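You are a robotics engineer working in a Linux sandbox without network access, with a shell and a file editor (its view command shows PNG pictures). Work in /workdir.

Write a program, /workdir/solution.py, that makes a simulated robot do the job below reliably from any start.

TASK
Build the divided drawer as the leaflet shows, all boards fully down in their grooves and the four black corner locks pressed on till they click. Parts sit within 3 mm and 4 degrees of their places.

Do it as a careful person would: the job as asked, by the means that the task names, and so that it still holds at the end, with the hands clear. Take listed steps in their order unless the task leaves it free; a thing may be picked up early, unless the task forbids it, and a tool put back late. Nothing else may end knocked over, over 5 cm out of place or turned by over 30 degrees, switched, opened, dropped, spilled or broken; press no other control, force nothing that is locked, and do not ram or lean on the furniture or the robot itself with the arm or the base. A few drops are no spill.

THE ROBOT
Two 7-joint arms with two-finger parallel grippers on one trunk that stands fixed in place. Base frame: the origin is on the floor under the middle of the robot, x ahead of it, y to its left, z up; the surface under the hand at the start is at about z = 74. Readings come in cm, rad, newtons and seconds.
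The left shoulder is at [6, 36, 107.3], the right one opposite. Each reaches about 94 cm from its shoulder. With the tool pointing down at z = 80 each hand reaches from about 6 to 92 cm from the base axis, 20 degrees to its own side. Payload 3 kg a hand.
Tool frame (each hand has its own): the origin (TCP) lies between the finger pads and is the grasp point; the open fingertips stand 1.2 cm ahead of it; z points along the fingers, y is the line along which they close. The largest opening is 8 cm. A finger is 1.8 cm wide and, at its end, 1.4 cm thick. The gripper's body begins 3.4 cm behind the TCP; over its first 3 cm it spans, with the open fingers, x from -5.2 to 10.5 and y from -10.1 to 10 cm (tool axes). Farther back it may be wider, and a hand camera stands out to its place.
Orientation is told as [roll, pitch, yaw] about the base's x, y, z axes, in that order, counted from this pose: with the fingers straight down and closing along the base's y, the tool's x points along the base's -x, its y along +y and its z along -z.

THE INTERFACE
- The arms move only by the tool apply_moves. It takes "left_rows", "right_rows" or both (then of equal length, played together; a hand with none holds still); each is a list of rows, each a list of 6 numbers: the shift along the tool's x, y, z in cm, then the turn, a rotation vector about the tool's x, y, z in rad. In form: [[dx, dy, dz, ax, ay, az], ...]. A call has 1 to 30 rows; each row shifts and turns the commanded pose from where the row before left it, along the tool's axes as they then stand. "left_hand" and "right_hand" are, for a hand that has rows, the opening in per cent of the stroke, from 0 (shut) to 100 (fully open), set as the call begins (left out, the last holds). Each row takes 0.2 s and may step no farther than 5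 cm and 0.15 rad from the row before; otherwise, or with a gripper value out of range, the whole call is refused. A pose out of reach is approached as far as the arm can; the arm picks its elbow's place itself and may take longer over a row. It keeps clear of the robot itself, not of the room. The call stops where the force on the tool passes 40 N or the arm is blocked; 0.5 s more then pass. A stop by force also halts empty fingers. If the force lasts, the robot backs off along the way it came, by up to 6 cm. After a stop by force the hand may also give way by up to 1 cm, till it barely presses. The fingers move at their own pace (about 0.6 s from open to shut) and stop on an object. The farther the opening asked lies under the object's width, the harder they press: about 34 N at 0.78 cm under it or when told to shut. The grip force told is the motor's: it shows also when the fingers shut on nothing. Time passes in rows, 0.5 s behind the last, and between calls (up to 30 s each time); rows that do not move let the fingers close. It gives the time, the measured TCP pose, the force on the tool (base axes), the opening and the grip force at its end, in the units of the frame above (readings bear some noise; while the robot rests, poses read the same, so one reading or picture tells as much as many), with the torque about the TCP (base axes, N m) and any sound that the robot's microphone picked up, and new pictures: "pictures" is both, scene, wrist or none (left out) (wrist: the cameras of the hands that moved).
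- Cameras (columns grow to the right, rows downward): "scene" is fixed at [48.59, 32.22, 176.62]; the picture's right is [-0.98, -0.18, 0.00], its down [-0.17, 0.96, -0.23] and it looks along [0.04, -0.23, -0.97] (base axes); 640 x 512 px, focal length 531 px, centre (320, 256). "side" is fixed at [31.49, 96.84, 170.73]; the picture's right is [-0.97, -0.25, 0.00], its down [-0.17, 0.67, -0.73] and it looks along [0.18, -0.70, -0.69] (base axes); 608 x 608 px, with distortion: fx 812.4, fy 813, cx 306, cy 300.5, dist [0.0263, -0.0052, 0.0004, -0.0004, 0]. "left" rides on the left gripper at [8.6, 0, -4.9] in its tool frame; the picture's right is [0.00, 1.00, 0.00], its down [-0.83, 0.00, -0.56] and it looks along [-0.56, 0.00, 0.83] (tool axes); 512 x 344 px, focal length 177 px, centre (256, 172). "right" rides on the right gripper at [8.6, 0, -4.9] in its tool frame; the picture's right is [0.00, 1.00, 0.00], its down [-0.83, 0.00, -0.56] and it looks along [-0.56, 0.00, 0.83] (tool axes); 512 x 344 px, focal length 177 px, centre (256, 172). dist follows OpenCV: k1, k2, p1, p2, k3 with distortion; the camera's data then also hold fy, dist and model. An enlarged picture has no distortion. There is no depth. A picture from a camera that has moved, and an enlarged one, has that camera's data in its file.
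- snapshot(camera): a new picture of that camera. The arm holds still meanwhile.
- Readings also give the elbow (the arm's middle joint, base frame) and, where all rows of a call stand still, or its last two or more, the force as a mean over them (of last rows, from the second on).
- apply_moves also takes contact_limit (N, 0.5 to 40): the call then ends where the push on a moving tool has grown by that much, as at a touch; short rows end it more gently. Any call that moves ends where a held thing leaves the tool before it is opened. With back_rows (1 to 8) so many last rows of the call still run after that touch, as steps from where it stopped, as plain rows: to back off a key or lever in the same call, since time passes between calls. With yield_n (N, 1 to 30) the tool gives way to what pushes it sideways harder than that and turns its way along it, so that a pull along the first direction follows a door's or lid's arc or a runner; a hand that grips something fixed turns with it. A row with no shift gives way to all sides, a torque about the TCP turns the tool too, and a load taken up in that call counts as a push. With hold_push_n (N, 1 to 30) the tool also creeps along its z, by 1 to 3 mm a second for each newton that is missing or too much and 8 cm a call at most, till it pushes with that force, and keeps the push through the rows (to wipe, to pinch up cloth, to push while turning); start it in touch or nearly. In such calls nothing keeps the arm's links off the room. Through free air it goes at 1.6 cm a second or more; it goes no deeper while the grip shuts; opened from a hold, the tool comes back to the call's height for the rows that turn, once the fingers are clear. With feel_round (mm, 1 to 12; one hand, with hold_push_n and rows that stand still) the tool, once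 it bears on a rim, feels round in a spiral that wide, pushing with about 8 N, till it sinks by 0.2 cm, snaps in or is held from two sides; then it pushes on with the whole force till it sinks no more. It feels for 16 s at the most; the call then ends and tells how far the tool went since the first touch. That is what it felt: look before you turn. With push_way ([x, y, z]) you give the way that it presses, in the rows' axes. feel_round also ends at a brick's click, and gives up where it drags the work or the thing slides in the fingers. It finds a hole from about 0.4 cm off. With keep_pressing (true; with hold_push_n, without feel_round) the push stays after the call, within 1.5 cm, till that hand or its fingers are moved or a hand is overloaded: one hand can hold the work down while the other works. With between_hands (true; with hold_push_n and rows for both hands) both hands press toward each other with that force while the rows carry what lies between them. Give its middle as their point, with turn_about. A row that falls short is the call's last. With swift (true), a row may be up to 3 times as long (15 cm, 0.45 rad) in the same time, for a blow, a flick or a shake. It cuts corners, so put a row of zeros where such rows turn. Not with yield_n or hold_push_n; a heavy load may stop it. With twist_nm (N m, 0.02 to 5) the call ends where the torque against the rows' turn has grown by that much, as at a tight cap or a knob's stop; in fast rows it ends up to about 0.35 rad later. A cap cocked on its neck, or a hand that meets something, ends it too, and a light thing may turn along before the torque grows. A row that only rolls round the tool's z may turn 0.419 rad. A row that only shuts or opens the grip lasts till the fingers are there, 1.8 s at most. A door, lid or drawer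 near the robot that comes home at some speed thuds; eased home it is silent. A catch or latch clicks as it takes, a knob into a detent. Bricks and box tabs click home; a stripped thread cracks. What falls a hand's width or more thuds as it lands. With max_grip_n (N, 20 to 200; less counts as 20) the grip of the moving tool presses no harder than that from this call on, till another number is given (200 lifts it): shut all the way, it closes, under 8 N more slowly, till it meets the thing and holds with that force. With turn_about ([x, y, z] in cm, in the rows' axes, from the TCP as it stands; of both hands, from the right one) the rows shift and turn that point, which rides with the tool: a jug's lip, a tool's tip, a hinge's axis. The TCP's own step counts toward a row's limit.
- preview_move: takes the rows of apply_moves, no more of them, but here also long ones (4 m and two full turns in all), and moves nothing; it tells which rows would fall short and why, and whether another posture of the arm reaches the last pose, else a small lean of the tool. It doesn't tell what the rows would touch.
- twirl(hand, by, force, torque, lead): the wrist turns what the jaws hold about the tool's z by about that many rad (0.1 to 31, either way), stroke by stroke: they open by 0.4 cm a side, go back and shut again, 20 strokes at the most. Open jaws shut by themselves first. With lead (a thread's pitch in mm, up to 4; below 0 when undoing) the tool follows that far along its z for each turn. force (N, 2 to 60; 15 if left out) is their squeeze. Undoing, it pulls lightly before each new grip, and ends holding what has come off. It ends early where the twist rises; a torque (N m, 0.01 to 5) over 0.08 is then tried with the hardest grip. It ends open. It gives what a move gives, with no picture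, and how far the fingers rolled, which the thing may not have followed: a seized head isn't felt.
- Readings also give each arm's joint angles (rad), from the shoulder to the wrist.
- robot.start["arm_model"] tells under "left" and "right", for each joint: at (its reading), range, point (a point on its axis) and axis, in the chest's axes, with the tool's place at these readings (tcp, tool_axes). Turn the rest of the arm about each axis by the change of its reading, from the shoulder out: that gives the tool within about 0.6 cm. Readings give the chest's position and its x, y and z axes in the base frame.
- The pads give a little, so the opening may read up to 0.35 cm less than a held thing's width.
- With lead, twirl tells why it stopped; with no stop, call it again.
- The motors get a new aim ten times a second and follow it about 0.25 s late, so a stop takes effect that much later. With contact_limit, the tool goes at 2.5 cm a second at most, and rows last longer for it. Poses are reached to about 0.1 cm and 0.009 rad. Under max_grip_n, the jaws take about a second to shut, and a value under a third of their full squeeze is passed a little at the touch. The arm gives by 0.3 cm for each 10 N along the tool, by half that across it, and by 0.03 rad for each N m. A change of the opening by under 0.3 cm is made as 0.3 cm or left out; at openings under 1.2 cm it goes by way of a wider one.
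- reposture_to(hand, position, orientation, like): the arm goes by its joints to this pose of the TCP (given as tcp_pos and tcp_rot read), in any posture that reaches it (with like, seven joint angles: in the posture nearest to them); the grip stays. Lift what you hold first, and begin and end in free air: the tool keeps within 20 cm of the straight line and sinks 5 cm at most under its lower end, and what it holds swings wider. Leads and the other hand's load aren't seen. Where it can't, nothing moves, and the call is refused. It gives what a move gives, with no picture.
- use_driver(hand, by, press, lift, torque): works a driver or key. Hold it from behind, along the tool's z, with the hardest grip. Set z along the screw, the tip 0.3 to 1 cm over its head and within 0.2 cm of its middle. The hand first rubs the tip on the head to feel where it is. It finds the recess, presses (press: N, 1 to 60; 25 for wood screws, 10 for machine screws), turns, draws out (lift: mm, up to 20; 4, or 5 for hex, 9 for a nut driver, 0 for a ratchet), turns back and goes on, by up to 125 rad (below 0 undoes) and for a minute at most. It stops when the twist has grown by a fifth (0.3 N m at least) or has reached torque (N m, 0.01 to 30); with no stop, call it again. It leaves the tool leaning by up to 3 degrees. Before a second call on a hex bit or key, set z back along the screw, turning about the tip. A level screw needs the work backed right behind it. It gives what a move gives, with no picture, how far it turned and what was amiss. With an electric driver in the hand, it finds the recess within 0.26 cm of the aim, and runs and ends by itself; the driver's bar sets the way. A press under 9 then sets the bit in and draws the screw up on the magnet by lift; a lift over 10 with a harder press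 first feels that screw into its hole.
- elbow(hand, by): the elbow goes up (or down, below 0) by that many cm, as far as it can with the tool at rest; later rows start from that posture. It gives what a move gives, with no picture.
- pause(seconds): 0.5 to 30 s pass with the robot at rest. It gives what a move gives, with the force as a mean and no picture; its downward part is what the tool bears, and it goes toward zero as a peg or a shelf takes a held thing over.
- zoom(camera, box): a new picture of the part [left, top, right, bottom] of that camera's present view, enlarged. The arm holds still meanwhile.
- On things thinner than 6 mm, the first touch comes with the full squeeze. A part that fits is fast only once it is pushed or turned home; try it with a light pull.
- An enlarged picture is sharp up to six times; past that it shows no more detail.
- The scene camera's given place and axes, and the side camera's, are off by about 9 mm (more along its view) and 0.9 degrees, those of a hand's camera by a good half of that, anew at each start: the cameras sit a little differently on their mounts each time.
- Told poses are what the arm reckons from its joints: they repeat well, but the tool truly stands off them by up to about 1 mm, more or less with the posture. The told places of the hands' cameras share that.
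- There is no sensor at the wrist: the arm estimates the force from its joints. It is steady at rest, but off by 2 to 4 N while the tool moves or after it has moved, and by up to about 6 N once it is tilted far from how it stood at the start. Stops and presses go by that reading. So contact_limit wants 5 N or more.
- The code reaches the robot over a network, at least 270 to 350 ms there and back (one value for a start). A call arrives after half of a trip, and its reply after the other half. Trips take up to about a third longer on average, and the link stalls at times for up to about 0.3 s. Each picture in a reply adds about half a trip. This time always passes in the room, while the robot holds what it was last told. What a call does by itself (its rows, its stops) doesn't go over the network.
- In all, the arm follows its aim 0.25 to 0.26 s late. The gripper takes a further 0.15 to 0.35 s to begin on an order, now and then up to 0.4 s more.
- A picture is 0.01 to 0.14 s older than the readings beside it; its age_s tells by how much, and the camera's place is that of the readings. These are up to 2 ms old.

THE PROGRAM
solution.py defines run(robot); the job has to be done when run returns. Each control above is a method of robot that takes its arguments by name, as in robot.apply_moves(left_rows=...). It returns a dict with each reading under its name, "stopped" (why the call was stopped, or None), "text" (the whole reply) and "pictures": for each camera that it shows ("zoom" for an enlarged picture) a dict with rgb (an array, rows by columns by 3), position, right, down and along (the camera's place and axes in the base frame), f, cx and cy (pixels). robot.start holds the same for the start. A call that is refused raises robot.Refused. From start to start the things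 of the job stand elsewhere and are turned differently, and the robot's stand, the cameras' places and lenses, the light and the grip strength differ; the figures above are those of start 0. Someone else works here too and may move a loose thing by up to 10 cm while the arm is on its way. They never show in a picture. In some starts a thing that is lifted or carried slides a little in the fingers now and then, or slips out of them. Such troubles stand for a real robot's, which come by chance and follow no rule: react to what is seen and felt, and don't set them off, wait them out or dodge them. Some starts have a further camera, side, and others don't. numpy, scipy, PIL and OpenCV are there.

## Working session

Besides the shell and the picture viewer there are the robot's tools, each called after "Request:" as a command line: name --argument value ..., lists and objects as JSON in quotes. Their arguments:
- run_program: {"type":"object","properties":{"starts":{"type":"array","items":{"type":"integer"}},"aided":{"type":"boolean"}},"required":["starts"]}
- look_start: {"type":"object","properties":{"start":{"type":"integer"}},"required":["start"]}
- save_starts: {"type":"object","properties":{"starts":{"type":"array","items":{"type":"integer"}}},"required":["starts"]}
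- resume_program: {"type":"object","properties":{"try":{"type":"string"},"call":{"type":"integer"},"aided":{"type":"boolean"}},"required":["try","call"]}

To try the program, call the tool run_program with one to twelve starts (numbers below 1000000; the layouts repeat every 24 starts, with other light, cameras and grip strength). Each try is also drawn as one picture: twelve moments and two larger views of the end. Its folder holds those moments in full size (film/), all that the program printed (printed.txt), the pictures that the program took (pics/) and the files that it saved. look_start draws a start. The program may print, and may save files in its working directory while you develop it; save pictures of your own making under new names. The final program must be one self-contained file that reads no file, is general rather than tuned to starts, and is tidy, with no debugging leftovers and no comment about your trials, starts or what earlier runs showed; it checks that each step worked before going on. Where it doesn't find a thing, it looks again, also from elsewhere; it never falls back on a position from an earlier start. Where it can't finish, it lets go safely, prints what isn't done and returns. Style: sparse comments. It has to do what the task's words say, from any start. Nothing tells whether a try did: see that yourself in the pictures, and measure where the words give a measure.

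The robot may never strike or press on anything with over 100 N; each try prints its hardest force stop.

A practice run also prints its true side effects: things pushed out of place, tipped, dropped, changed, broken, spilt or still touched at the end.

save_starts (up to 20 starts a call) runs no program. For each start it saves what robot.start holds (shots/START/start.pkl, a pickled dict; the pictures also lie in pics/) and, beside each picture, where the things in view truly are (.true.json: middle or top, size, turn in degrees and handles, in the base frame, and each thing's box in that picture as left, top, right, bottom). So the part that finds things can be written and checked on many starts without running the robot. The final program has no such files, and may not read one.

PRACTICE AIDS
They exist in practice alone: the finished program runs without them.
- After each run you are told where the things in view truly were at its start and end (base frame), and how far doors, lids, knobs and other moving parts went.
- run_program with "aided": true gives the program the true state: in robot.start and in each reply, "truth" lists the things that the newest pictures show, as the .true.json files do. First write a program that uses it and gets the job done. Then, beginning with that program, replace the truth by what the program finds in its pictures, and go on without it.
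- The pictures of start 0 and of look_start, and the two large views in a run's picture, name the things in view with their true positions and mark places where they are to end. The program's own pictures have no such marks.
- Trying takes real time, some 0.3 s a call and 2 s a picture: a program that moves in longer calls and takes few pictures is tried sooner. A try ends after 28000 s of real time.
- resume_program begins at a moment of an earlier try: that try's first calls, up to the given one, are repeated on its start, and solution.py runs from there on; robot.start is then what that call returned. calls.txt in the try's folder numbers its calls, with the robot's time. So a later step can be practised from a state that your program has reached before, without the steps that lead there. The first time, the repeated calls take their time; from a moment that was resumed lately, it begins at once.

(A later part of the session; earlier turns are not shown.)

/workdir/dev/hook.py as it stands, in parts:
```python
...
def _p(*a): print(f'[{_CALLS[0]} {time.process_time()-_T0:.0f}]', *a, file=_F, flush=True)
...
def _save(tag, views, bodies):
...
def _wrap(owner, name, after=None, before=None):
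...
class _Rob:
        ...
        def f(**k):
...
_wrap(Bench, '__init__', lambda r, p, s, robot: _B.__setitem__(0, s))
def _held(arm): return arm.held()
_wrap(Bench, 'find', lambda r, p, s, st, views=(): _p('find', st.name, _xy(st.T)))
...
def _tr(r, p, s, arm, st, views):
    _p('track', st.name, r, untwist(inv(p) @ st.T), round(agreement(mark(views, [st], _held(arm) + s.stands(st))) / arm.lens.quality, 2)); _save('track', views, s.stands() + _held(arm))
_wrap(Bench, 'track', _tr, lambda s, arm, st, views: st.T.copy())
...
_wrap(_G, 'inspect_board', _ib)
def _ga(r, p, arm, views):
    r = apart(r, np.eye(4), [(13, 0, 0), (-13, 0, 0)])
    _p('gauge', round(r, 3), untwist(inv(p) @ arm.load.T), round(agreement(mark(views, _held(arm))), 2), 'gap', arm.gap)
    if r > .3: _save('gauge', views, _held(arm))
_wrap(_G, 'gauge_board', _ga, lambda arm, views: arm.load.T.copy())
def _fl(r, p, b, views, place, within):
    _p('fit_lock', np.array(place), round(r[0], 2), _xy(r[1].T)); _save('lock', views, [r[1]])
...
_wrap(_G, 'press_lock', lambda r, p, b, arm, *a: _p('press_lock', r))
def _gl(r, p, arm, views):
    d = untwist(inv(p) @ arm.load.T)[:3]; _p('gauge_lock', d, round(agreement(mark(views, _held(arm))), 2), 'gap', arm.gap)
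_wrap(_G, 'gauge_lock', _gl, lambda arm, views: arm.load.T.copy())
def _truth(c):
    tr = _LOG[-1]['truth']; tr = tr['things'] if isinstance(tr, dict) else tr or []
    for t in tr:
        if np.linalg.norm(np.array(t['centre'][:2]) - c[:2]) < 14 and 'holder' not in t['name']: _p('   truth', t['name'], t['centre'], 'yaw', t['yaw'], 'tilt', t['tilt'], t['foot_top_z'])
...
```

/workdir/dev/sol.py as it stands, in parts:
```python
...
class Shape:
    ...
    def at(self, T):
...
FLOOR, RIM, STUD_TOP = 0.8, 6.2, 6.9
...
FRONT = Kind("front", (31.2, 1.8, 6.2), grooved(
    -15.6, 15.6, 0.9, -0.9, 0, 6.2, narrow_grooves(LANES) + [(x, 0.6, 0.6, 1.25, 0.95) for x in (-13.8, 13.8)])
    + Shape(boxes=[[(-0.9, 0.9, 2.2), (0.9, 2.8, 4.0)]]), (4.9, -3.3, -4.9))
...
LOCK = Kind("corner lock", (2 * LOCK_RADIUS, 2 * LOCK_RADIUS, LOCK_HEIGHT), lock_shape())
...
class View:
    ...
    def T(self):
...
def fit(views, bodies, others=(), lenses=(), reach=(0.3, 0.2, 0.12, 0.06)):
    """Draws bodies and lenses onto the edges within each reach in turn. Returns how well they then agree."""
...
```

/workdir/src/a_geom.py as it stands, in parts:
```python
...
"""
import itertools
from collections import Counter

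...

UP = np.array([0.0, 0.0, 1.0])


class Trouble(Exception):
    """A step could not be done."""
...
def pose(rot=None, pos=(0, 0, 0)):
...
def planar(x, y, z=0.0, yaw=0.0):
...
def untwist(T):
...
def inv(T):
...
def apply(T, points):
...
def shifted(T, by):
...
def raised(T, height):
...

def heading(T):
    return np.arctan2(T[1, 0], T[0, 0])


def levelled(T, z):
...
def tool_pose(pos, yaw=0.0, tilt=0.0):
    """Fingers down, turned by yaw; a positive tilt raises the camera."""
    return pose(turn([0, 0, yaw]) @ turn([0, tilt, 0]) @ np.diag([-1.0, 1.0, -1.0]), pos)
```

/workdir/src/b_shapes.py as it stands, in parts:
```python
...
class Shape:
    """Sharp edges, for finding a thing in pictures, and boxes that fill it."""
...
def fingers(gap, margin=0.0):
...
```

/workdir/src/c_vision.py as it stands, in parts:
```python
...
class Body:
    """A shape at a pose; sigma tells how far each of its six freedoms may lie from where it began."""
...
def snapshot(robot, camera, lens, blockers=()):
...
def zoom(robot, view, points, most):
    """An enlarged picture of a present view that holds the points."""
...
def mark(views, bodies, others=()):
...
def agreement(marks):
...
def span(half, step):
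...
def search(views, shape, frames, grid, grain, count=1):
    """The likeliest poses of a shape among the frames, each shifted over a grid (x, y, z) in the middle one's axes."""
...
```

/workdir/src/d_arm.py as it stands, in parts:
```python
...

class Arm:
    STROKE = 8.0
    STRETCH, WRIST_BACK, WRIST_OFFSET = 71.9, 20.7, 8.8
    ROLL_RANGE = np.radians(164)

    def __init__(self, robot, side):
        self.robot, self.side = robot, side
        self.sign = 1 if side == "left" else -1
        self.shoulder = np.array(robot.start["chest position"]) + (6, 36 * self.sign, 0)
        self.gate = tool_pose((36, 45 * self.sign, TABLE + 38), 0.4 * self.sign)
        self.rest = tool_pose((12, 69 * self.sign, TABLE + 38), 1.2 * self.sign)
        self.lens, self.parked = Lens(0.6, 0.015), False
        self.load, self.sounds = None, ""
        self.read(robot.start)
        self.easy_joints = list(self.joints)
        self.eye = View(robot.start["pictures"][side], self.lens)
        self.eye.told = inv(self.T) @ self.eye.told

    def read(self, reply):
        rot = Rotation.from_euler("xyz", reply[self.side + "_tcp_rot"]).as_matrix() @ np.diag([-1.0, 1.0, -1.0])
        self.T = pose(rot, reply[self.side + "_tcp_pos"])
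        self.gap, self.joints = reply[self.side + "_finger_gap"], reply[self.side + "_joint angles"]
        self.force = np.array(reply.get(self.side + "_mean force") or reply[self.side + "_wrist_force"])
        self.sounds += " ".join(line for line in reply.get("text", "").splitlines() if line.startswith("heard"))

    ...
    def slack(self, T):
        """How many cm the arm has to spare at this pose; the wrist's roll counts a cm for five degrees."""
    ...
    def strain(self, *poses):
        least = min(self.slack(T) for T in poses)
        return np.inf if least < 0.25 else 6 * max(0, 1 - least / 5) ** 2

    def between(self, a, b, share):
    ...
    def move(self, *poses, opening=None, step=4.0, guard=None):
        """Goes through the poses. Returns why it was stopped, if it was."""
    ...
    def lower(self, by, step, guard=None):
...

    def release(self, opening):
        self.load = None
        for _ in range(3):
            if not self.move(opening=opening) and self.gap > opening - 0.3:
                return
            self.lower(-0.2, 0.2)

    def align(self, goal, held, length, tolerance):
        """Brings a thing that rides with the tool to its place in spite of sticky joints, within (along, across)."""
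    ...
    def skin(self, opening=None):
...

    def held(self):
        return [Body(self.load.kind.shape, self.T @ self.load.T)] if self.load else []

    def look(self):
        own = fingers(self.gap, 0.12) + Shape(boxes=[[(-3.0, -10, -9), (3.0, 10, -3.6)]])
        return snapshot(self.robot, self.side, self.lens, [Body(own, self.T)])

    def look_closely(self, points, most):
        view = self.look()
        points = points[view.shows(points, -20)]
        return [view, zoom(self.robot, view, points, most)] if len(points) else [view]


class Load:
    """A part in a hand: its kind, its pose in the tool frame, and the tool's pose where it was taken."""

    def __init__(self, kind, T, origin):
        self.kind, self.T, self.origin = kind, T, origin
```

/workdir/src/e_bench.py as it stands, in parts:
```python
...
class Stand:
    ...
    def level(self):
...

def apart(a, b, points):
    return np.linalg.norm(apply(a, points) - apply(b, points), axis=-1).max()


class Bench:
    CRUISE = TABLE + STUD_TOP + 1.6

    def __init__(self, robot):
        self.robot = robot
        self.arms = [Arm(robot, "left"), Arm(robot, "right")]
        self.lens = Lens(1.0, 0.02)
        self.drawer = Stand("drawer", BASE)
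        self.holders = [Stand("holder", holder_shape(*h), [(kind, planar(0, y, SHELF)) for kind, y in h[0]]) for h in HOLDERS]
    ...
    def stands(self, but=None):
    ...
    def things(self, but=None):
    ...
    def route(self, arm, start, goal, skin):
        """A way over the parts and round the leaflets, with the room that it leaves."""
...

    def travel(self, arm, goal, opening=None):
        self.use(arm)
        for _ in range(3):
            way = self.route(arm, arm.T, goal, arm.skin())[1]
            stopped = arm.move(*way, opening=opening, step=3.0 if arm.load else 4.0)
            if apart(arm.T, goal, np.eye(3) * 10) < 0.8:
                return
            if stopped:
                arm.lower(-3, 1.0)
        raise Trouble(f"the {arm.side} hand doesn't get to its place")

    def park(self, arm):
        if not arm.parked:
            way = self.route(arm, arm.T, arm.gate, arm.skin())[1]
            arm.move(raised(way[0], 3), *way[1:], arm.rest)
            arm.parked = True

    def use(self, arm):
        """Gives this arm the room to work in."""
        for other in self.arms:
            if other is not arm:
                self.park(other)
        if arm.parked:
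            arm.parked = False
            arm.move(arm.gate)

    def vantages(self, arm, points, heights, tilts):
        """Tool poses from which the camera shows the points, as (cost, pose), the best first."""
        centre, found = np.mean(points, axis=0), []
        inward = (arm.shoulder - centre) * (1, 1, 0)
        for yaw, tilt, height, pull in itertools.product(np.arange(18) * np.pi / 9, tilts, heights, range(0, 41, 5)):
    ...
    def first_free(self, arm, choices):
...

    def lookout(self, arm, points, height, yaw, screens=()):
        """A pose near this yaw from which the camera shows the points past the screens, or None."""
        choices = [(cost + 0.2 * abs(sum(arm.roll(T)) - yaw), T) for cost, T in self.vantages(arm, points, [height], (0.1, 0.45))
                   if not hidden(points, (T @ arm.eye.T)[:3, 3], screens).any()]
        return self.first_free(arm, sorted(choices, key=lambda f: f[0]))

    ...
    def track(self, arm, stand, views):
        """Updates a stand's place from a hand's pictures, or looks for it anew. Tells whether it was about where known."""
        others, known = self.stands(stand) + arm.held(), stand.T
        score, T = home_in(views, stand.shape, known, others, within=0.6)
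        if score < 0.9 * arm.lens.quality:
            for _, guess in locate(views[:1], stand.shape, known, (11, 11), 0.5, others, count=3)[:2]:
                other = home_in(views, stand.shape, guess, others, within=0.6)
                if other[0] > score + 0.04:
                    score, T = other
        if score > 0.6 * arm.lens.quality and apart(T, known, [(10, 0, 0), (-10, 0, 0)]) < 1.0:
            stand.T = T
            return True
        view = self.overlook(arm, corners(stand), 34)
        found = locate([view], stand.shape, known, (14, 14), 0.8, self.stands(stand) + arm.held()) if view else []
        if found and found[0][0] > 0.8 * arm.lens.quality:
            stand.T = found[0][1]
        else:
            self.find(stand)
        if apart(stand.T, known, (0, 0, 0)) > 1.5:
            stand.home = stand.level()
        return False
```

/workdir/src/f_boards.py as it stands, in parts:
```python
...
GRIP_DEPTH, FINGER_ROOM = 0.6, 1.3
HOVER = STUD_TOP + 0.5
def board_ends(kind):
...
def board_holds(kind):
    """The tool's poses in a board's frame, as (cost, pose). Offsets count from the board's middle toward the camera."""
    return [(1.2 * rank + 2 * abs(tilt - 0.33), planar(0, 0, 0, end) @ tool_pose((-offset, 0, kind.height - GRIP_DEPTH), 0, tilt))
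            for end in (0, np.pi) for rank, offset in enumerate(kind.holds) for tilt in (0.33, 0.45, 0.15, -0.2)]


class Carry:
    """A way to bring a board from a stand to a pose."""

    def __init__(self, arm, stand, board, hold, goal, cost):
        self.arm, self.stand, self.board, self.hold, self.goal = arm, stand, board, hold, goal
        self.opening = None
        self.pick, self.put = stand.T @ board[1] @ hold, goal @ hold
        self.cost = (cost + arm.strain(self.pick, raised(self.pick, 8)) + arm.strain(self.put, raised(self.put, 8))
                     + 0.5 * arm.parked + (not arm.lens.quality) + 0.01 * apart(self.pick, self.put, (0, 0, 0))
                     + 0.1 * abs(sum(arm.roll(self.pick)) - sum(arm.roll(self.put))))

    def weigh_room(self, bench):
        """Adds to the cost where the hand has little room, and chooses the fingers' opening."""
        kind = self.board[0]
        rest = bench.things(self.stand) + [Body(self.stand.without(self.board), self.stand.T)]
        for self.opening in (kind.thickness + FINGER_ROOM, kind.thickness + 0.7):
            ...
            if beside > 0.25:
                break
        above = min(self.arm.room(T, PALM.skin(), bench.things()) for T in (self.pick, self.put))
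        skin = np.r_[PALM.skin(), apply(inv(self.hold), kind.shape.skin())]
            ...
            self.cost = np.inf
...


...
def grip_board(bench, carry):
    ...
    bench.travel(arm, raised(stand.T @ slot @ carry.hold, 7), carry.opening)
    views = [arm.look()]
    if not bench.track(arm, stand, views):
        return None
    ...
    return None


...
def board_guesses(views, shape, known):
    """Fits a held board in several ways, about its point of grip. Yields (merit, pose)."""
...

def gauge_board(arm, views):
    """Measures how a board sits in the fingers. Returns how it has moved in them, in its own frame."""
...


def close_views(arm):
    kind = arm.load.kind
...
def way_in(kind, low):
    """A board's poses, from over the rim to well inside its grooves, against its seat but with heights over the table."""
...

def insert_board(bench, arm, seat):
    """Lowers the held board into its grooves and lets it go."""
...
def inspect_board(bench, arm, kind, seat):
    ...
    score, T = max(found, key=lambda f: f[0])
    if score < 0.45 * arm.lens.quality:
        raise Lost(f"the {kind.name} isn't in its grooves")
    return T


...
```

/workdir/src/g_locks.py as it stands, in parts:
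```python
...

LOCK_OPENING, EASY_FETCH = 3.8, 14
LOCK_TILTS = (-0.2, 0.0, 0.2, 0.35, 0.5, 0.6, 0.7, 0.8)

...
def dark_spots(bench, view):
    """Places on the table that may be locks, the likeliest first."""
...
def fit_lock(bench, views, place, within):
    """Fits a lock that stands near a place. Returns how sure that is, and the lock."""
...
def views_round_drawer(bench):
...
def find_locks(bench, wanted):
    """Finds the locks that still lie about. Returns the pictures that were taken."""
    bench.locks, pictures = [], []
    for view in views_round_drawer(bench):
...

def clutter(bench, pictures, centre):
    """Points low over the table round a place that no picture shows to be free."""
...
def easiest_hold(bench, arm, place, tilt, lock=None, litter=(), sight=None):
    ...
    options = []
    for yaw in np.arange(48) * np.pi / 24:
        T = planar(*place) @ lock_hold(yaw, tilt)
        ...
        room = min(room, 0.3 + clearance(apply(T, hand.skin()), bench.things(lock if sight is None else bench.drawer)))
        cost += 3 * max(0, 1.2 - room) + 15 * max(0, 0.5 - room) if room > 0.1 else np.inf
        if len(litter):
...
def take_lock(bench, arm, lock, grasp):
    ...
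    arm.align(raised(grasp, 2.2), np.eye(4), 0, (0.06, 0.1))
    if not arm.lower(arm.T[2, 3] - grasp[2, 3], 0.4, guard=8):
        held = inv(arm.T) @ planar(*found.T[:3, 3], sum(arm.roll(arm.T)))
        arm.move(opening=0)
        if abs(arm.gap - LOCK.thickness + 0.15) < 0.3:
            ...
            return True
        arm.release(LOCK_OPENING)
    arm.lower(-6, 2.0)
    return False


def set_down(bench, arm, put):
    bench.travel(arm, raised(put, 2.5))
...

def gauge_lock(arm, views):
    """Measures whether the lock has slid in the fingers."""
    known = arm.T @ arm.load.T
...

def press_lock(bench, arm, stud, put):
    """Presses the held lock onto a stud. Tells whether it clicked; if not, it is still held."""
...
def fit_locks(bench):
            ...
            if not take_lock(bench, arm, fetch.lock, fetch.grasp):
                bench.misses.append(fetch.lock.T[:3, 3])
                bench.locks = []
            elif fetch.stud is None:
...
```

View /workdir/runs/018_start22/film.png

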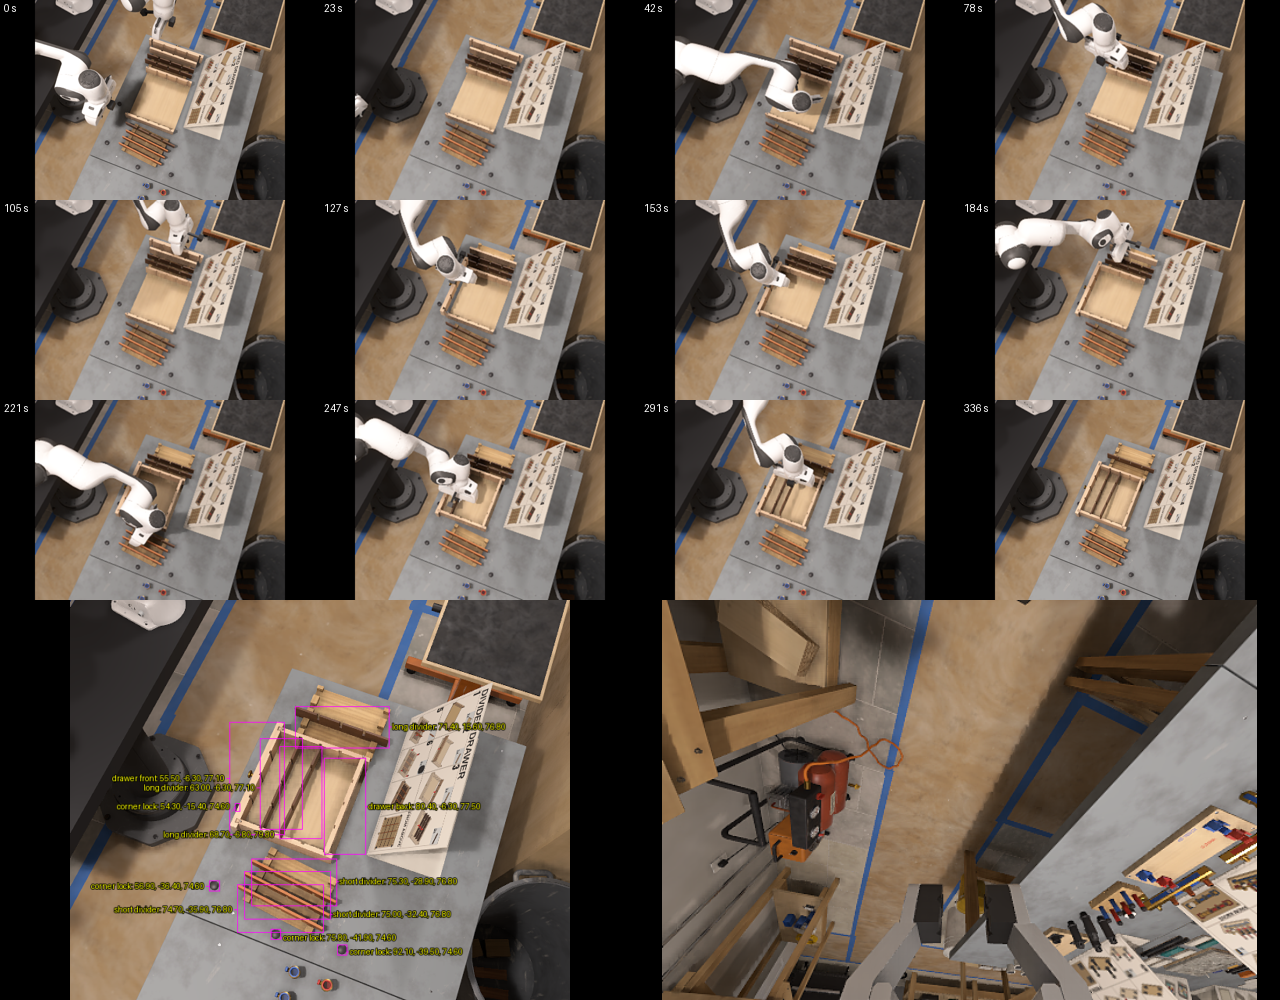

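```bash
cd /workdir; cat > dev/ed.py <<'EOF'
def sub(p,a,b,n=1):
    p='/workdir/'+p; s=open(p).read(); assert s.count(a)>=1,(p,a); open(p,'w').write(s.replace(a,b) if n==0 else s.replace(a,b,n))
def cut(p,a,z,b):
    p='/workdir/'+p; s=open(p).read(); i=s.index(a); j=s.index(z,i) if z else len(s); open(p,'w').write(s[:i]+b+s[j:])
EOF
python3 - <<'EOF'
exec(open('/workdir/dev/ed.py').read())
sub('src/a_geom.py','import itertools\n','import copy\nimport itertools\n')
# arm
sub('src/d_arm.py','''class Arm:
''','''class Stuck(Trouble):
    """A hand doesn't get to a pose."""


class Arm:
''')
sub('src/d_arm.py','''        self.load, self.sounds = None, ""
''','''        self.load, self.sounds, self.shunned = None, "", []
''')
sub('src/d_arm.py','''        least = min(self.slack(T) for T in poses)
        return np.inf if least < 0.25 else 6 * max(0, 1 - least / 5) ** 2
''','''        """A cost for poses near the end of the arm's range, or near one that failed."""
        least = min(self.slack(T) for T in poses)
        failures = sum(apart(poses[0], T, np.eye(3) * 10) < 1.5 for T in self.shunned)
        return np.inf if least < 0.05 else 6 * max(0, 1 - least / 5) ** 2 + 4 * failures
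''')
sub('src/d_arm.py','''    def release(self, opening):
''','''    def straighten(self):
        """Brings the elbow back on top, with the tool at the gate."""
        angles = Rotation.from_matrix(self.gate[:3, :3] @ FLIP).as_euler("xyz")
        self.read(self.robot.reposture_to(hand=self.side, position=self.gate[:3, 3].tolist(), orientation=angles.tolist(),
                                          like=self.easy_joints))

    def release(self, opening):
''')
sub('src/d_arm.py','.as_matrix() @ np.diag([-1.0, 1.0, -1.0])','.as_matrix() @ FLIP')
sub('src/a_geom.py','@ np.diag([-1.0, 1.0, -1.0]), pos)','@ FLIP, pos)')
sub('src/a_geom.py','UP = np.array([0.0, 0.0, 1.0])\n','UP = np.array([0.0, 0.0, 1.0])\nFLIP = np.diag([-1.0, 1.0, -1.0])\n')
sub('src/a_geom.py','''def heading(T):''','''def apart(a, b, points):
    return np.linalg.norm(apply(a, points) - apply(b, points), axis=-1).max()


def heading(T):''')
cut('src/e_bench.py','def apart(a, b, points):','class Bench:','')
cut('src/d_arm.py','    def held(self):','    def look_closely','''    def look(self):
        own = Body(fingers(self.gap, 0.12) + Shape(boxes=[[(-3.0, -10, -9), (3.0, 10, -3.6)]]), self.T)
        held = [Body(self.load.kind.shape, self.T @ self.load.T)] if self.load else []
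        return snapshot(self.robot, self.side, self.lens, [own] + held)

''')
sub('src/d_arm.py','''class Load:''','''def from_tool(view):
    """A hand's picture, placed in the frame of its tool."""
    own, moved = view.blockers[0], copy.copy(view)
    moved.told, moved.blockers = inv(own.T) @ view.told, [Body(own.shape, np.eye(4))]
    return moved


class Load:''')
# bench
cut('src/e_bench.py','    def travel(self, arm, goal','    def park(self','''    def travel(self, arm, goal, opening=None):
        for _ in range(3):
            self.use(arm)
            way = self.route(arm, arm.T, goal, arm.skin())[1]
            stopped = arm.move(*way, opening=opening, step=3.0 if arm.load else 4.0)
            if apart(arm.T, goal, np.eye(3) * 10) < 0.8:
                return
            if stopped:
                arm.lower(-3, 1.0)
        raise Stuck(f"the {arm.side} hand doesn't get to its place")

''')
sub('src/e_bench.py','''            arm.move(arm.gate)

''','''            arm.move(arm.gate)
        if abs(arm.joints[2]) > 1.2:
            arm.move(*self.route(arm, arm.T, arm.gate, arm.skin())[1])
            arm.straighten()

''')
sub('src/e_bench.py','''    def lookout(self, arm''','''    def aside(self, arm, T, offsets):
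        """The easiest free pose beside T along the tool's y, far rather than near, or T itself."""
        choices = [(arm.strain(T @ planar(0, y)) - 0.2 * abs(y), T @ planar(0, y)) for y in offsets]
        found = self.first_free(arm, sorted((c for c in choices if np.isfinite(c[0])), key=lambda c: c[0]))
        return T if found is None else found

    def lookout(self, arm''')
sub('src/e_bench.py','others, known = self.stands(stand) + arm.held(), stand.T','others, known = self.stands(stand), stand.T')
sub('src/e_bench.py','0.8, self.stands(stand) + arm.held()) if view','0.8, others) if view')
# boards
cut('src/f_boards.py','    return [(1.2 * rank + 2 * abs','class Carry','''    tilts = {0.33: 0, 0.45: 0.25, 0.2: 0.5, 0.05: 2.5, -0.2: 5}
    return [(1.2 * rank + cost, planar(0, 0, 0, end) @ tool_pose((-offset, 0, kind.height - GRIP_DEPTH), 0, tilt))
            for end in (0, np.pi) for rank, offset in enumerate(kind.holds) for tilt, cost in tilts.items()]


''')
sub('src/f_boards.py','PALM.skin(), bench.things()) for T in','PALM.skin(), rest) for T in')
cut('src/f_boards.py','def gauge_board','def close_views','''def gauge_board(load, views):
    """Measures how a board sits in the fingers. Returns its pose in the tool frame."""
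    views, shapes = [from_tool(view) for view in views], [load.kind.shape]
    eye = apply(inv(load.T), views[0].T[:3, 3])[1]
    if abs(eye) > load.kind.thickness / 2:  # a face shows, so its foot may make the outline
        edges = shapes[0].edges.copy()
        edges[(abs(edges[:, 1, 0] - edges[:, 0, 0]) > 1) & (edges[:, 0, 1] * eye > 0), :, 2] = 0.15
        shapes.append(Shape(edges, shapes[0].boxes))
    grip = planar(*apply(inv(load.T), (0, 0, 0.3)))
    found = [guess for shape in shapes for guess in board_guesses(views, shape.at(inv(grip)), load.T @ grip)]
    return max(found, key=lambda f: f[0])[1] @ inv(grip)


''')
cut('src/f_boards.py','def insert_board','    views = [arm.look()]\n    drawer.T = home_in','''def measure_both(bench, arm, in_doubt):
    """Measures the held board and the drawer under it. Tells whether the drawer stood where known."""
    load, views = arm.load, close_views(arm)
    held = gauge_board(load, views)
    if in_doubt or apart(held, load.T, board_ends(load.kind)) > 0.3:
        above = raised(arm.T, 5)
        for side in (-1, 1):
            arm.move(above, bench.aside(arm, above, (6 * side, 3 * side)), step=2.0)
            views += close_views(arm)
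        held = gauge_board(load, views)
    load.T = held
    return bench.track(arm, bench.drawer, views)


def tipped(arm):
    """Measures the held board anew. Returns by what angle its end at +x has risen in the fingers."""
    before, arm.load.T = arm.load.T, gauge_board(arm.load, close_views(arm))
    return (inv(before) @ arm.load.T)[2, 0]


def insert_board(bench, arm, seat):
    """Lowers the held board into its grooves and lets it go."""
    drawer, kind = bench.drawer, arm.load.kind
    ends, bias, caught, tries = board_ends(kind), 0.0, 0, 0

    def heights():
        return apply(arm.T @ arm.load.T, ends)[:, 2] - drawer.T[2, 3]

    for _ in range(10):
        bench.travel(arm, drawer.T @ levelled(seat, HOVER) @ inv(arm.load.T))
        if not measure_both(bench, arm, tries > 0):
            continue
        place, hold = drawer.level() @ levelled(seat, 0) @ planar(bias, 0), inv(arm.load.T)
        if apart(arm.T @ arm.load.T, raised(place, HOVER), ends) > 1.0:
            bench.travel(arm, raised(place, HOVER) @ hold)
        low = caught or max((-1, 1), key=lambda end: arm.slack(place @ way_in(kind, end)[0][0] @ hold))
        way, inside = way_in(kind, low)
        arm.align(place @ way[0] @ hold, arm.load.T, kind.length, (0.04 if kind is FRONT else 0.06, 0.08))
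        stopped = arm.move(*(place @ T @ hold for T in way[1:]), step=0.3, guard=7)
        slip = tipped(arm)
        if not stopped and abs(slip) < 0.035:
            arm.move(*(raised(place @ inside @ hold, z) for z in (RIM - 2.1, seat[2, 3] - 0.6)), step=0.4, guard=9)
            if heights().max() > seat[2, 3] + 0.4:
                slip = tipped(arm)
            if heights().max() < RIM - 2:
                arm.lower(-0.1, 0.2)
                arm.release(kind.thickness + FINGER_ROOM)
                return
        if abs(slip) > 0.02 and kind is not FRONT:
            caught = np.sign(slip)
            bias = np.clip(bias - 0.1 * caught, -0.3, 0.3)
        arm.lower(heights().min() - HOVER - 0.5, 1.0)
        tries += 1
    raise Trouble(f"the {kind.name} doesn't go into its grooves")


def inspect_board(bench, arm, kind, seat):
    """Looks from the side at a board that was let go in its grooves. Returns its pose in the drawer."""
    drawer, above = bench.drawer, raised(arm.T, 7)
    arm.move(above, bench.aside(arm, above, (-11, 11, -7, 7)), step=2.0)
''')
# locks
sub('src/g_locks.py','LOCK_TILTS = (-0.2, 0.0, 0.2, 0.35, 0.5, 0.6, 0.7, 0.8)','LOCK_TILTS = (-0.2, 0.0, 0.2, 0.35, 0.45, 0.55, 0.6, 0.65, 0.72, 0.8)')
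cut('src/g_locks.py','    bench.locks, pictures = [], []','def clutter','''    found, pictures = [], []
    for view in views_round_drawer(bench):
        pictures.append(view)
        spots = [p for p in dark_spots(bench, view) if np.linalg.norm(view.T[:3, 3] - p) < 0.35 * view.f]
        for spot in spots[:12 if view.camera == "scene" else 6]:
            if all(np.linalg.norm(spot - lock.T[:3, 3]) > 1.8 for score, lock in found if score > SURE):
                score, lock = fit_lock(bench, [zoom(bench.robot, view, spot + 0.65 * UP, 5.0)], spot, 1.0)
                score -= 0.12 * sum(np.linalg.norm(lock.T[:3, 3] - miss) < 1.5 for miss in bench.misses)
                same = [f for f in found if apart(lock.T, f[1].T, (0, 0, 0)) < 2]
                found = [f for f in found if f not in same] + [max(same + [(score, lock)], key=lambda f: f[0])]
                bench.locks = [lock for score, lock in found if score > SURE]
                if len(bench.locks) == wanted:
                    return pictures
    if not bench.locks:
        score, lock = max(found, key=lambda f: f[0], default=(0, None))
        if score < 0.15:
            raise Trouble("a lock isn't to be seen")
        bench.locks = [lock]
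    return pictures


''')
sub('src/g_locks.py','LOCK_OPENING, EASY_FETCH = 3.8, 14','LOCK_OPENING, EASY_FETCH, SURE = 3.8, 14, 0.46')
sub('src/g_locks.py','for yaw in np.arange(48) * np.pi / 24:','for yaw in np.arange(60) * np.pi / 30:')
sub('src/g_locks.py','if room > 0.1 else np.inf','if room > 0.05 else np.inf')
sub('src/g_locks.py','''        if score < 0.45 * arm.lens.quality:
            return False
''','''        if score < 0.45 * arm.lens.quality:
            bench.misses.append(lock.T[:3, 3])
            return False
''')
cut('src/g_locks.py','    if not arm.lower(arm.T[2, 3] - grasp[2, 3], 0.4, guard=8):','        held = inv(arm.T)','''    arm.lower(arm.T[2, 3] - grasp[2, 3], 0.4, guard=8)
    if apart(arm.T, grasp, (0, 0, 0)) < 0.35:
''')
sub('src/g_locks.py','''        arm.release(LOCK_OPENING)
    arm.lower(-6, 2.0)
    return False
''','''        arm.release(LOCK_OPENING)
        bench.misses.append(lock.T[:3, 3])
    arm.shunned.append(grasp)
    arm.lower(-6, 2.0)
    return False
''')
sub('src/g_locks.py','''                bench.misses.append(fetch.lock.T[:3, 3])
''','')
cut('src/g_locks.py','def gauge_lock','def press_lock','''def gauge_lock(load, views):
    """Measures whether the lock has slid in the fingers. Returns its pose in the tool frame."""
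    views, found = [from_tool(view) for view in views], []
    for guess in [load.T] + search(views, LOCK.shape, [load.T], (span(0.8, 0.1), [0], span(0.8, 0.1)), 0.1, 2):
        body = Body(LOCK.shape, guess, [0.05, 0.03, 0.05, 0.002, 0.05, 0.002])
        score = fit(views, [body], reach=(0.15, 0.12, 0.08, 0.06))
        found.append((score - 0.15 * apart(body.T, load.T, (0, 0, 0)), body.T[:3, 3]))
    slide = max(found, key=lambda f: f[0])[1] - load.T[:3, 3]
    return shifted(load.T, slide) if np.linalg.norm(slide) > 0.15 else load.T


''')
sub('src/g_locks.py','        gauge_lock(arm, views)\n','        arm.load.T = gauge_lock(arm.load, views)\n')
# hook
sub('dev/hook.py','def _held(arm): return arm.held()','def _held(arm): return []')
cut('dev/hook.py','def _ga(r, p, arm, views):','def _fl(','''def _ga(r, p, load, views):
    d = apart(r, load.T, [(13, 0, 0), (-13, 0, 0)]); vs = [from_tool(v) for v in views]; b = [Body(load.kind.shape, r)]
    _p('gauge', len(views), round(d, 2), untwist(inv(load.T) @ r), round(agreement(mark(vs, b)), 2))
    if d > .3: _save('gauge', vs, b)
_wrap(_G, 'gauge_board', _ga)
_wrap(Bench, 'travel', lambda r, p, s, arm, *a, **k: abs(arm.joints[2]) > .6 and _p('joints', arm.side, arm.joints, arm.T[:3, 3]))
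_wrap(Arm, 'straighten', lambda r, p, s: _p('STRAIGHTEN', s.side, p, s.joints), lambda s: list(s.joints))
''')
cut('dev/hook.py','def _gl(r, p, arm, views):','def _truth','''def _gl(r, p, load, views):
    vs = [from_tool(v) for v in views]; _p('gauge_lock', untwist(inv(load.T) @ r)[:3], round(agreement(mark(vs, [Body(LOCK.shape, r)])), 2))
    if r is not load.T: _save('gaugelock', vs, [Body(LOCK.shape, r)])
_wrap(_G, 'gauge_lock', _gl)
''')
sub('dev/hook.py',"_save('track', views, s.stands() + _held(arm))","_save('track', views[:2], s.stands())")
EOF
dev/build.sh hook.py; (python3 dev/plan.py "range(0,12)" > /tmp/p1.txt & python3 dev/plan.py "range(12,24)" > /tmp/p2.txt; wait); cat /tmp/p1.txt /tmp/p2.txt | cut -c1-220
```

```text
1740 solution.py
0 l4.9/0.33(6) l4.9/0.33(7) l4.7/0.33(21) l4.7/0.33(8) l4.7/0.33(12) l3.3/0.33(10) l3.3/0.33(7) l3.3/0.33(4)
    l[-17, -25]>1 t0.20(11.9,4.7) c1 r[19, -32]>0 t0.35(8.7,4.9) c2 r[8, -36]>2 t0.20(24.0,12.6) c1 r[17, -17]>3 t0.00(12.4,15.7) c3 30
1 l4.9/0.33(6) l4.9/0.33(4) l4.7/0.33(17) l4.7/0.33(14) l4.7/0.33(5) l3.3/0.45(5) r3.3/0.33(8) r3.3/0.33(9)
    r[-18, -27]>1 t0.20(16.2,4.7) c1 r[11, -35]>0 t0.60(9.2,3.3) c4 r[18, -21]>2 t0.20(5.0,6.9) c1 r[22, -15]>3 t0.45(4.4,14.3) c2 11
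2 l4.9/0.33(7) l4.9/0.33(8) l4.7/0.33(20) l4.7/0.33(9) l4.7/0.33(12) l3.3/0.33(6) l3.3/0.33(8) l3.3/0.33(5)
    l[-18, -24]>1 t0.20(13.0,4.8) c1 r[15, -24]>0 t0.35(11.7,4.9) c2 r[19, -31]>2 t0.20(10.9,12.6) c0 r[21, -26]>3 t0.20(7.1,13.2) c1 10
3 l4.9/0.33(5) r4.9/0.33(16) r4.7/0.33(5) r4.7/0.33(14) r4.7/0.33(5) r3.3/0.33(17) r3.3/0.33(17) r3.3/0.33(19)
    r[21, -25]>3 t0.20(10.9,5.6) c1 r[-19, -21]>0 t0.35(6.6,16.5) c1 r[-11, -37]>1 t0.20(18.4,22.4) c0 l[-18, -6]>2 t0.20(4.8,18.5) c1 18
4 r-3.3/0.33(5) r4.9/0.33(19) r4.7/0.33(8) r4.7/0.33(14) r4.7/0.33(8) r3.3/0.33(19) r3.3/0.33(17) r3.3/0.33(17)
    r[-16, -32]>3 t0.20(20.8,10.5) c1 r[17, -24]>1 t0.20(10.6,20.6) c0 r[18, -8]>2 t0.20(15.2,5.2) c1 l[-17, -2]>0 t0.80(3.1,4.8) c5 28
5 l4.9/0.33(9) l4.9/0.33(7) l4.7/0.33(19) l4.7/0.33(16) l4.7/0.33(6) l3.3/0.45(5) r3.3/0.33(18) r3.3/0.33(17)
    r[17, -22]>0 t0.20(11.6,5.4) c0 r[-18, -32]>1 t0.35(6.6,12.5) c1 r[-17, -2]>3 t0.20(11.1,7.5) c1 r[-15, -11]>2 t0.20(7.4,20.9) c1 50
6 l4.9/0.33(5) r4.9/0.33(18) r4.7/0.33(9) r4.7/0.33(5) r4.7/0.33(5) r3.3/0.33(17) r3.3/0.33(17) r3.3/0.33(18)
    r[-12, -36]>3 t0.20(18.3,5.6) c1 r[-16, -24]>1 t0.20(8.3,22.7) c0 r[16, -34]>0 t0.20(13.7,22.8) c1 l[-17, -9]>2 t0.55(4.5,19.8) c1 21
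7 l4.9/0.33(8) l4.9/0.33(9) l4.7/0.33(19) l4.7/0.33(20) l4.7/0.33(11) l3.3/0.33(8) l3.3/0.33(5) r3.3/0.33(15)
    r[17, -29]>0 t0.20(17.9,5.7) c0 r[-16, -24]>1 t0.35(6.7,15.6) c1 r[-16, -30]>2 t0.35(6.5,16.9) c1 r[-16, -35]>3 t0.35(6.4,7.2) c1 8
8 r4.9/0.33(6) l4.9/0.33(7) l4.7/0.33(11) l4.7/0.33(11) r4.7/0.33(6) r3.3/0.33(5) r3.3/0.33(4) r3.3/0.20(5)
    l[-18, -14]>1 t0.20(5.1,3.6) c2 r[-20, -28]>0 t0.35(14.3,4.7) c2 r[8, -37]>3 t0.72(1.0,11.3) c7 r[12, -30]>2 t0.60(0.3,18.4) c12 9
9 l4.9/0.33(5) r4.9/0.33(17) r4.7/0.33(5) r4.7/0.33(14) r4.7/0.33(5) r3.3/0.33(17) r3.3/0.33(17) r3.3/0.33(18)
    r[-17, -26]>3 t0.20(9.0,5.5) c1 r[-7, -35]>1 t0.20(21.9,22.8) c0 r[7, -36]>0 t0.20(19.2,22.9) c0 r[18, -16]>2 t0.00(18.7,7.4) c2 22
10 l4.9/0.33(8) l4.9/0.33(6) l4.7/0.33(19) l4.7/0.33(10) l4.7/0.33(4) r3.3/0.33(18) r3.3/0.33(15) r3.3/0.33(11)
    l[-20, -30]>0 t0.20(5.2,8.8) c1 r[16, -34]>1 t0.20(9.6,9.7) c1 r[-16, -19]>3 t0.20(9.0,14.4) c1 r[10, -18]>2 t0.20(4.7,13.9) c1 35
11 r4.9/0.45(4) l4.9/0.33(7) l4.7/0.33(13) l4.7/0.33(10) l4.7/0.33(5) l3.3/0.45(2) r3.3/0.33(1) r3.3/0.33(1)
    l[-18, -25]>1 t0.20(5.6,5.2) c1 r[-19, -36]>0 t0.80(12.3,4.1) c3 r[0, -35]>2 t0.45(2.2,10.6) c3 SLIDE2.0 l[24, -17]>3 t0.60(0.4,5.8) c15 27
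12 l4.9/0.33(6) SLIDE4.0 l-3.3/0.33(2) l4.7/0.33(10) l4.7/0.33(9) r4.7/0.20(2) r3.3/0.33(7) r3.3/0.33(6) r3.3/0.33(4)
    r[-18, -28]>1 t0.35(25.0,4.5) c2 l[-17, -14]>0 t0.20(12.5,4.0) c2 l[-16, -8]>2 t0.20(14.0,9.8) c1 r[15, -32]>3 t0.45(4.2,13.0) c4 32
13 l4.9/0.33(6) l4.9/0.33(7) l4.7/0.33(21) l4.7/0.33(22) l4.7/0.33(10) l3.3/0.33(9) l3.3/0.33(6) l3.3/0.45(4)
    l[-18, -30]>1 t0.20(8.7,4.8) c1 l[-15, -37]>0 t0.20(5.0,15.0) c1 r[21, -30]>2 t0.20(8.9,12.6) c1 r[14, -34]>3 t0.20(18.7,12.7) c1 6
14 l4.9/0.33(7) l4.9/0.33(9) l4.7/0.33(20) l4.7/0.33(20) l4.7/0.33(7) l3.3/0.33(5) r3.3/0.33(6) r3.3/0.33(5)
    r[-16, -9]>0 t0.20(7.1,5.8) c0 r[-16, -32]>1 t0.35(6.3,15.8) c1 r[-18, -23]>2 t0.45(6.5,14.0) c1 l[-19, -18]>3 t0.20(17.2,17.1) c1 21
15 l4.9/0.33(6) l4.9/0.33(4) l4.7/0.33(19) l4.7/0.33(8) l4.7/0.33(4) r3.3/0.33(9) r3.3/0.33(8) r3.3/0.33(7)
    r[-14, -35]>1 t0.20(18.1,4.7) c1 l[-19, -25]>0 t0.20(8.2,5.4) c1 l[-17, -12]>2 t0.20(19.8,13.2) c1 r[16, -31]>3 t0.20(4.9,14.7) c1 20
16 l4.9/0.33(8) l4.9/0.33(9) l4.7/0.33(18) l4.7/0.33(10) l4.7/0.33(10) l3.3/0.33(7) l3.3/0.33(4) r3.3/0.33(6)
    r[16, -32]>0 t0.20(18.8,5.7) c0 r[-17, -6]>1 t0.20(9.4,19.1) c1 r[8, -19]>2 t0.55(10.6,12.4) c1 l[-16, -17]>3 t0.20(16.9,17.1) c1 54
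17 l4.9/0.33(12) l4.9/0.33(9) l4.7/0.33(12) l4.7/0.33(13) r4.7/0.33(4) r3.3/0.20(4) r3.3/0.20(2) r3.3/0.05(3)
    r[-18, -29]>1 t0.55(12.1,4.8) c3 r[-19, -8]>3 t0.20(4.3,13.0) c1 l[-17, -3]>0 t0.20(13.4,17.9) c1 r[4, -35]>2 t0.55(1.8,20.1) c5 30
18 r4.9/0.33(7) r4.9/0.33(18) r4.7/0.33(6) r4.7/0.33(19) r4.7/0.33(6) r3.3/0.33(23) r3.3/0.33(22) r3.3/0.33(22)
    r[-16, -30]>3 t0.20(18.7,12.2) c1 r[-20, -19]>1 t0.20(9.8,16.9) c0 l[-18, 4]>2 t0.20(6.5,13.1) c1 r[19, -8]>0 t-0.20(17.2,16.2) c6 37
19 l4.9/0.33(8) l4.9/0.33(9) l4.7/0.33(19) l4.7/0.33(10) l4.7/0.33(11) l3.3/0.33(9) l3.3/0.33(6) r3.3/0.33(7)
    r[15, -30]>0 t0.20(19.5,5.7) c0 r[20, -36]>1 t0.20(14.8,19.0) c0 r[-5, -35]>2 t0.20(10.6,19.5) c1 l[-18, -31]>3 t0.20(5.0,17.0) c1 11
20 l4.9/0.33(7) l-3.3/0.45(2) l4.7/0.33(12) l4.7/0.33(7) r4.7/0.33(4) r3.3/0.33(7) r3.3/0.33(6) r3.3/0.33(6)
    l[-17, -2]>0 t0.35(16.3,4.6) c1 r[-15, -29]>1 t0.35(24.0,5.0) c1 r[-13, -34]>3 t0.20(23.8,13.2) c1 r[18, -34]>2 t0.60(4.8,4.9) c1 11
21 l4.9/0.33(7) l-3.3/0.45(2) l4.7/0.33(12) l4.7/0.33(7) r4.7/0.33(4) r3.3/0.33(7) r3.3/0.33(7) r3.3/0.33(6)
    l[-19, -24]>0 t0.35(5.1,4.6) c1 r[-15, -36]>1 t0.35(23.9,5.0) c1 r[13, -31]>3 t0.20(4.9,14.5) c1 r[13, -23]>2 t0.20(4.9,7.4) c1 7
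22 l4.9/0.33(8) SLIDE4.0 r-3.3/0.45(3) r4.7/0.33(7) l4.7/0.20(5) r-2.8/0.45(3) r3.3/0.33(7) r3.3/0.33(7) r3.3/0.33(5)
    l[-18, -9]>0 t0.45(10.3,4.9) c2 r[-16, -30]>1 t-0.20(21.1,4.5) c2 r[3, -36]>3 t0.20(9.0,11.8) c1 r[20, -33]>2 t0.60(2.4,5.6) c6 9
23 l4.9/0.33(7) l-3.3/0.33(2) l4.7/0.33(10) l4.7/0.33(7) r4.7/0.33(4) r3.3/0.33(9) r3.3/0.33(7) r3.3/0.33(7)
    l[-16, -5]>0 t0.35(16.7,4.6) c1 r[-17, -29]>1 t0.35(22.0,5.0) c1 r[2, -36]>3 t0.20(15.1,13.2) c1 r[19, -16]>2 t-0.20(1.2,14.3) c5 16
```

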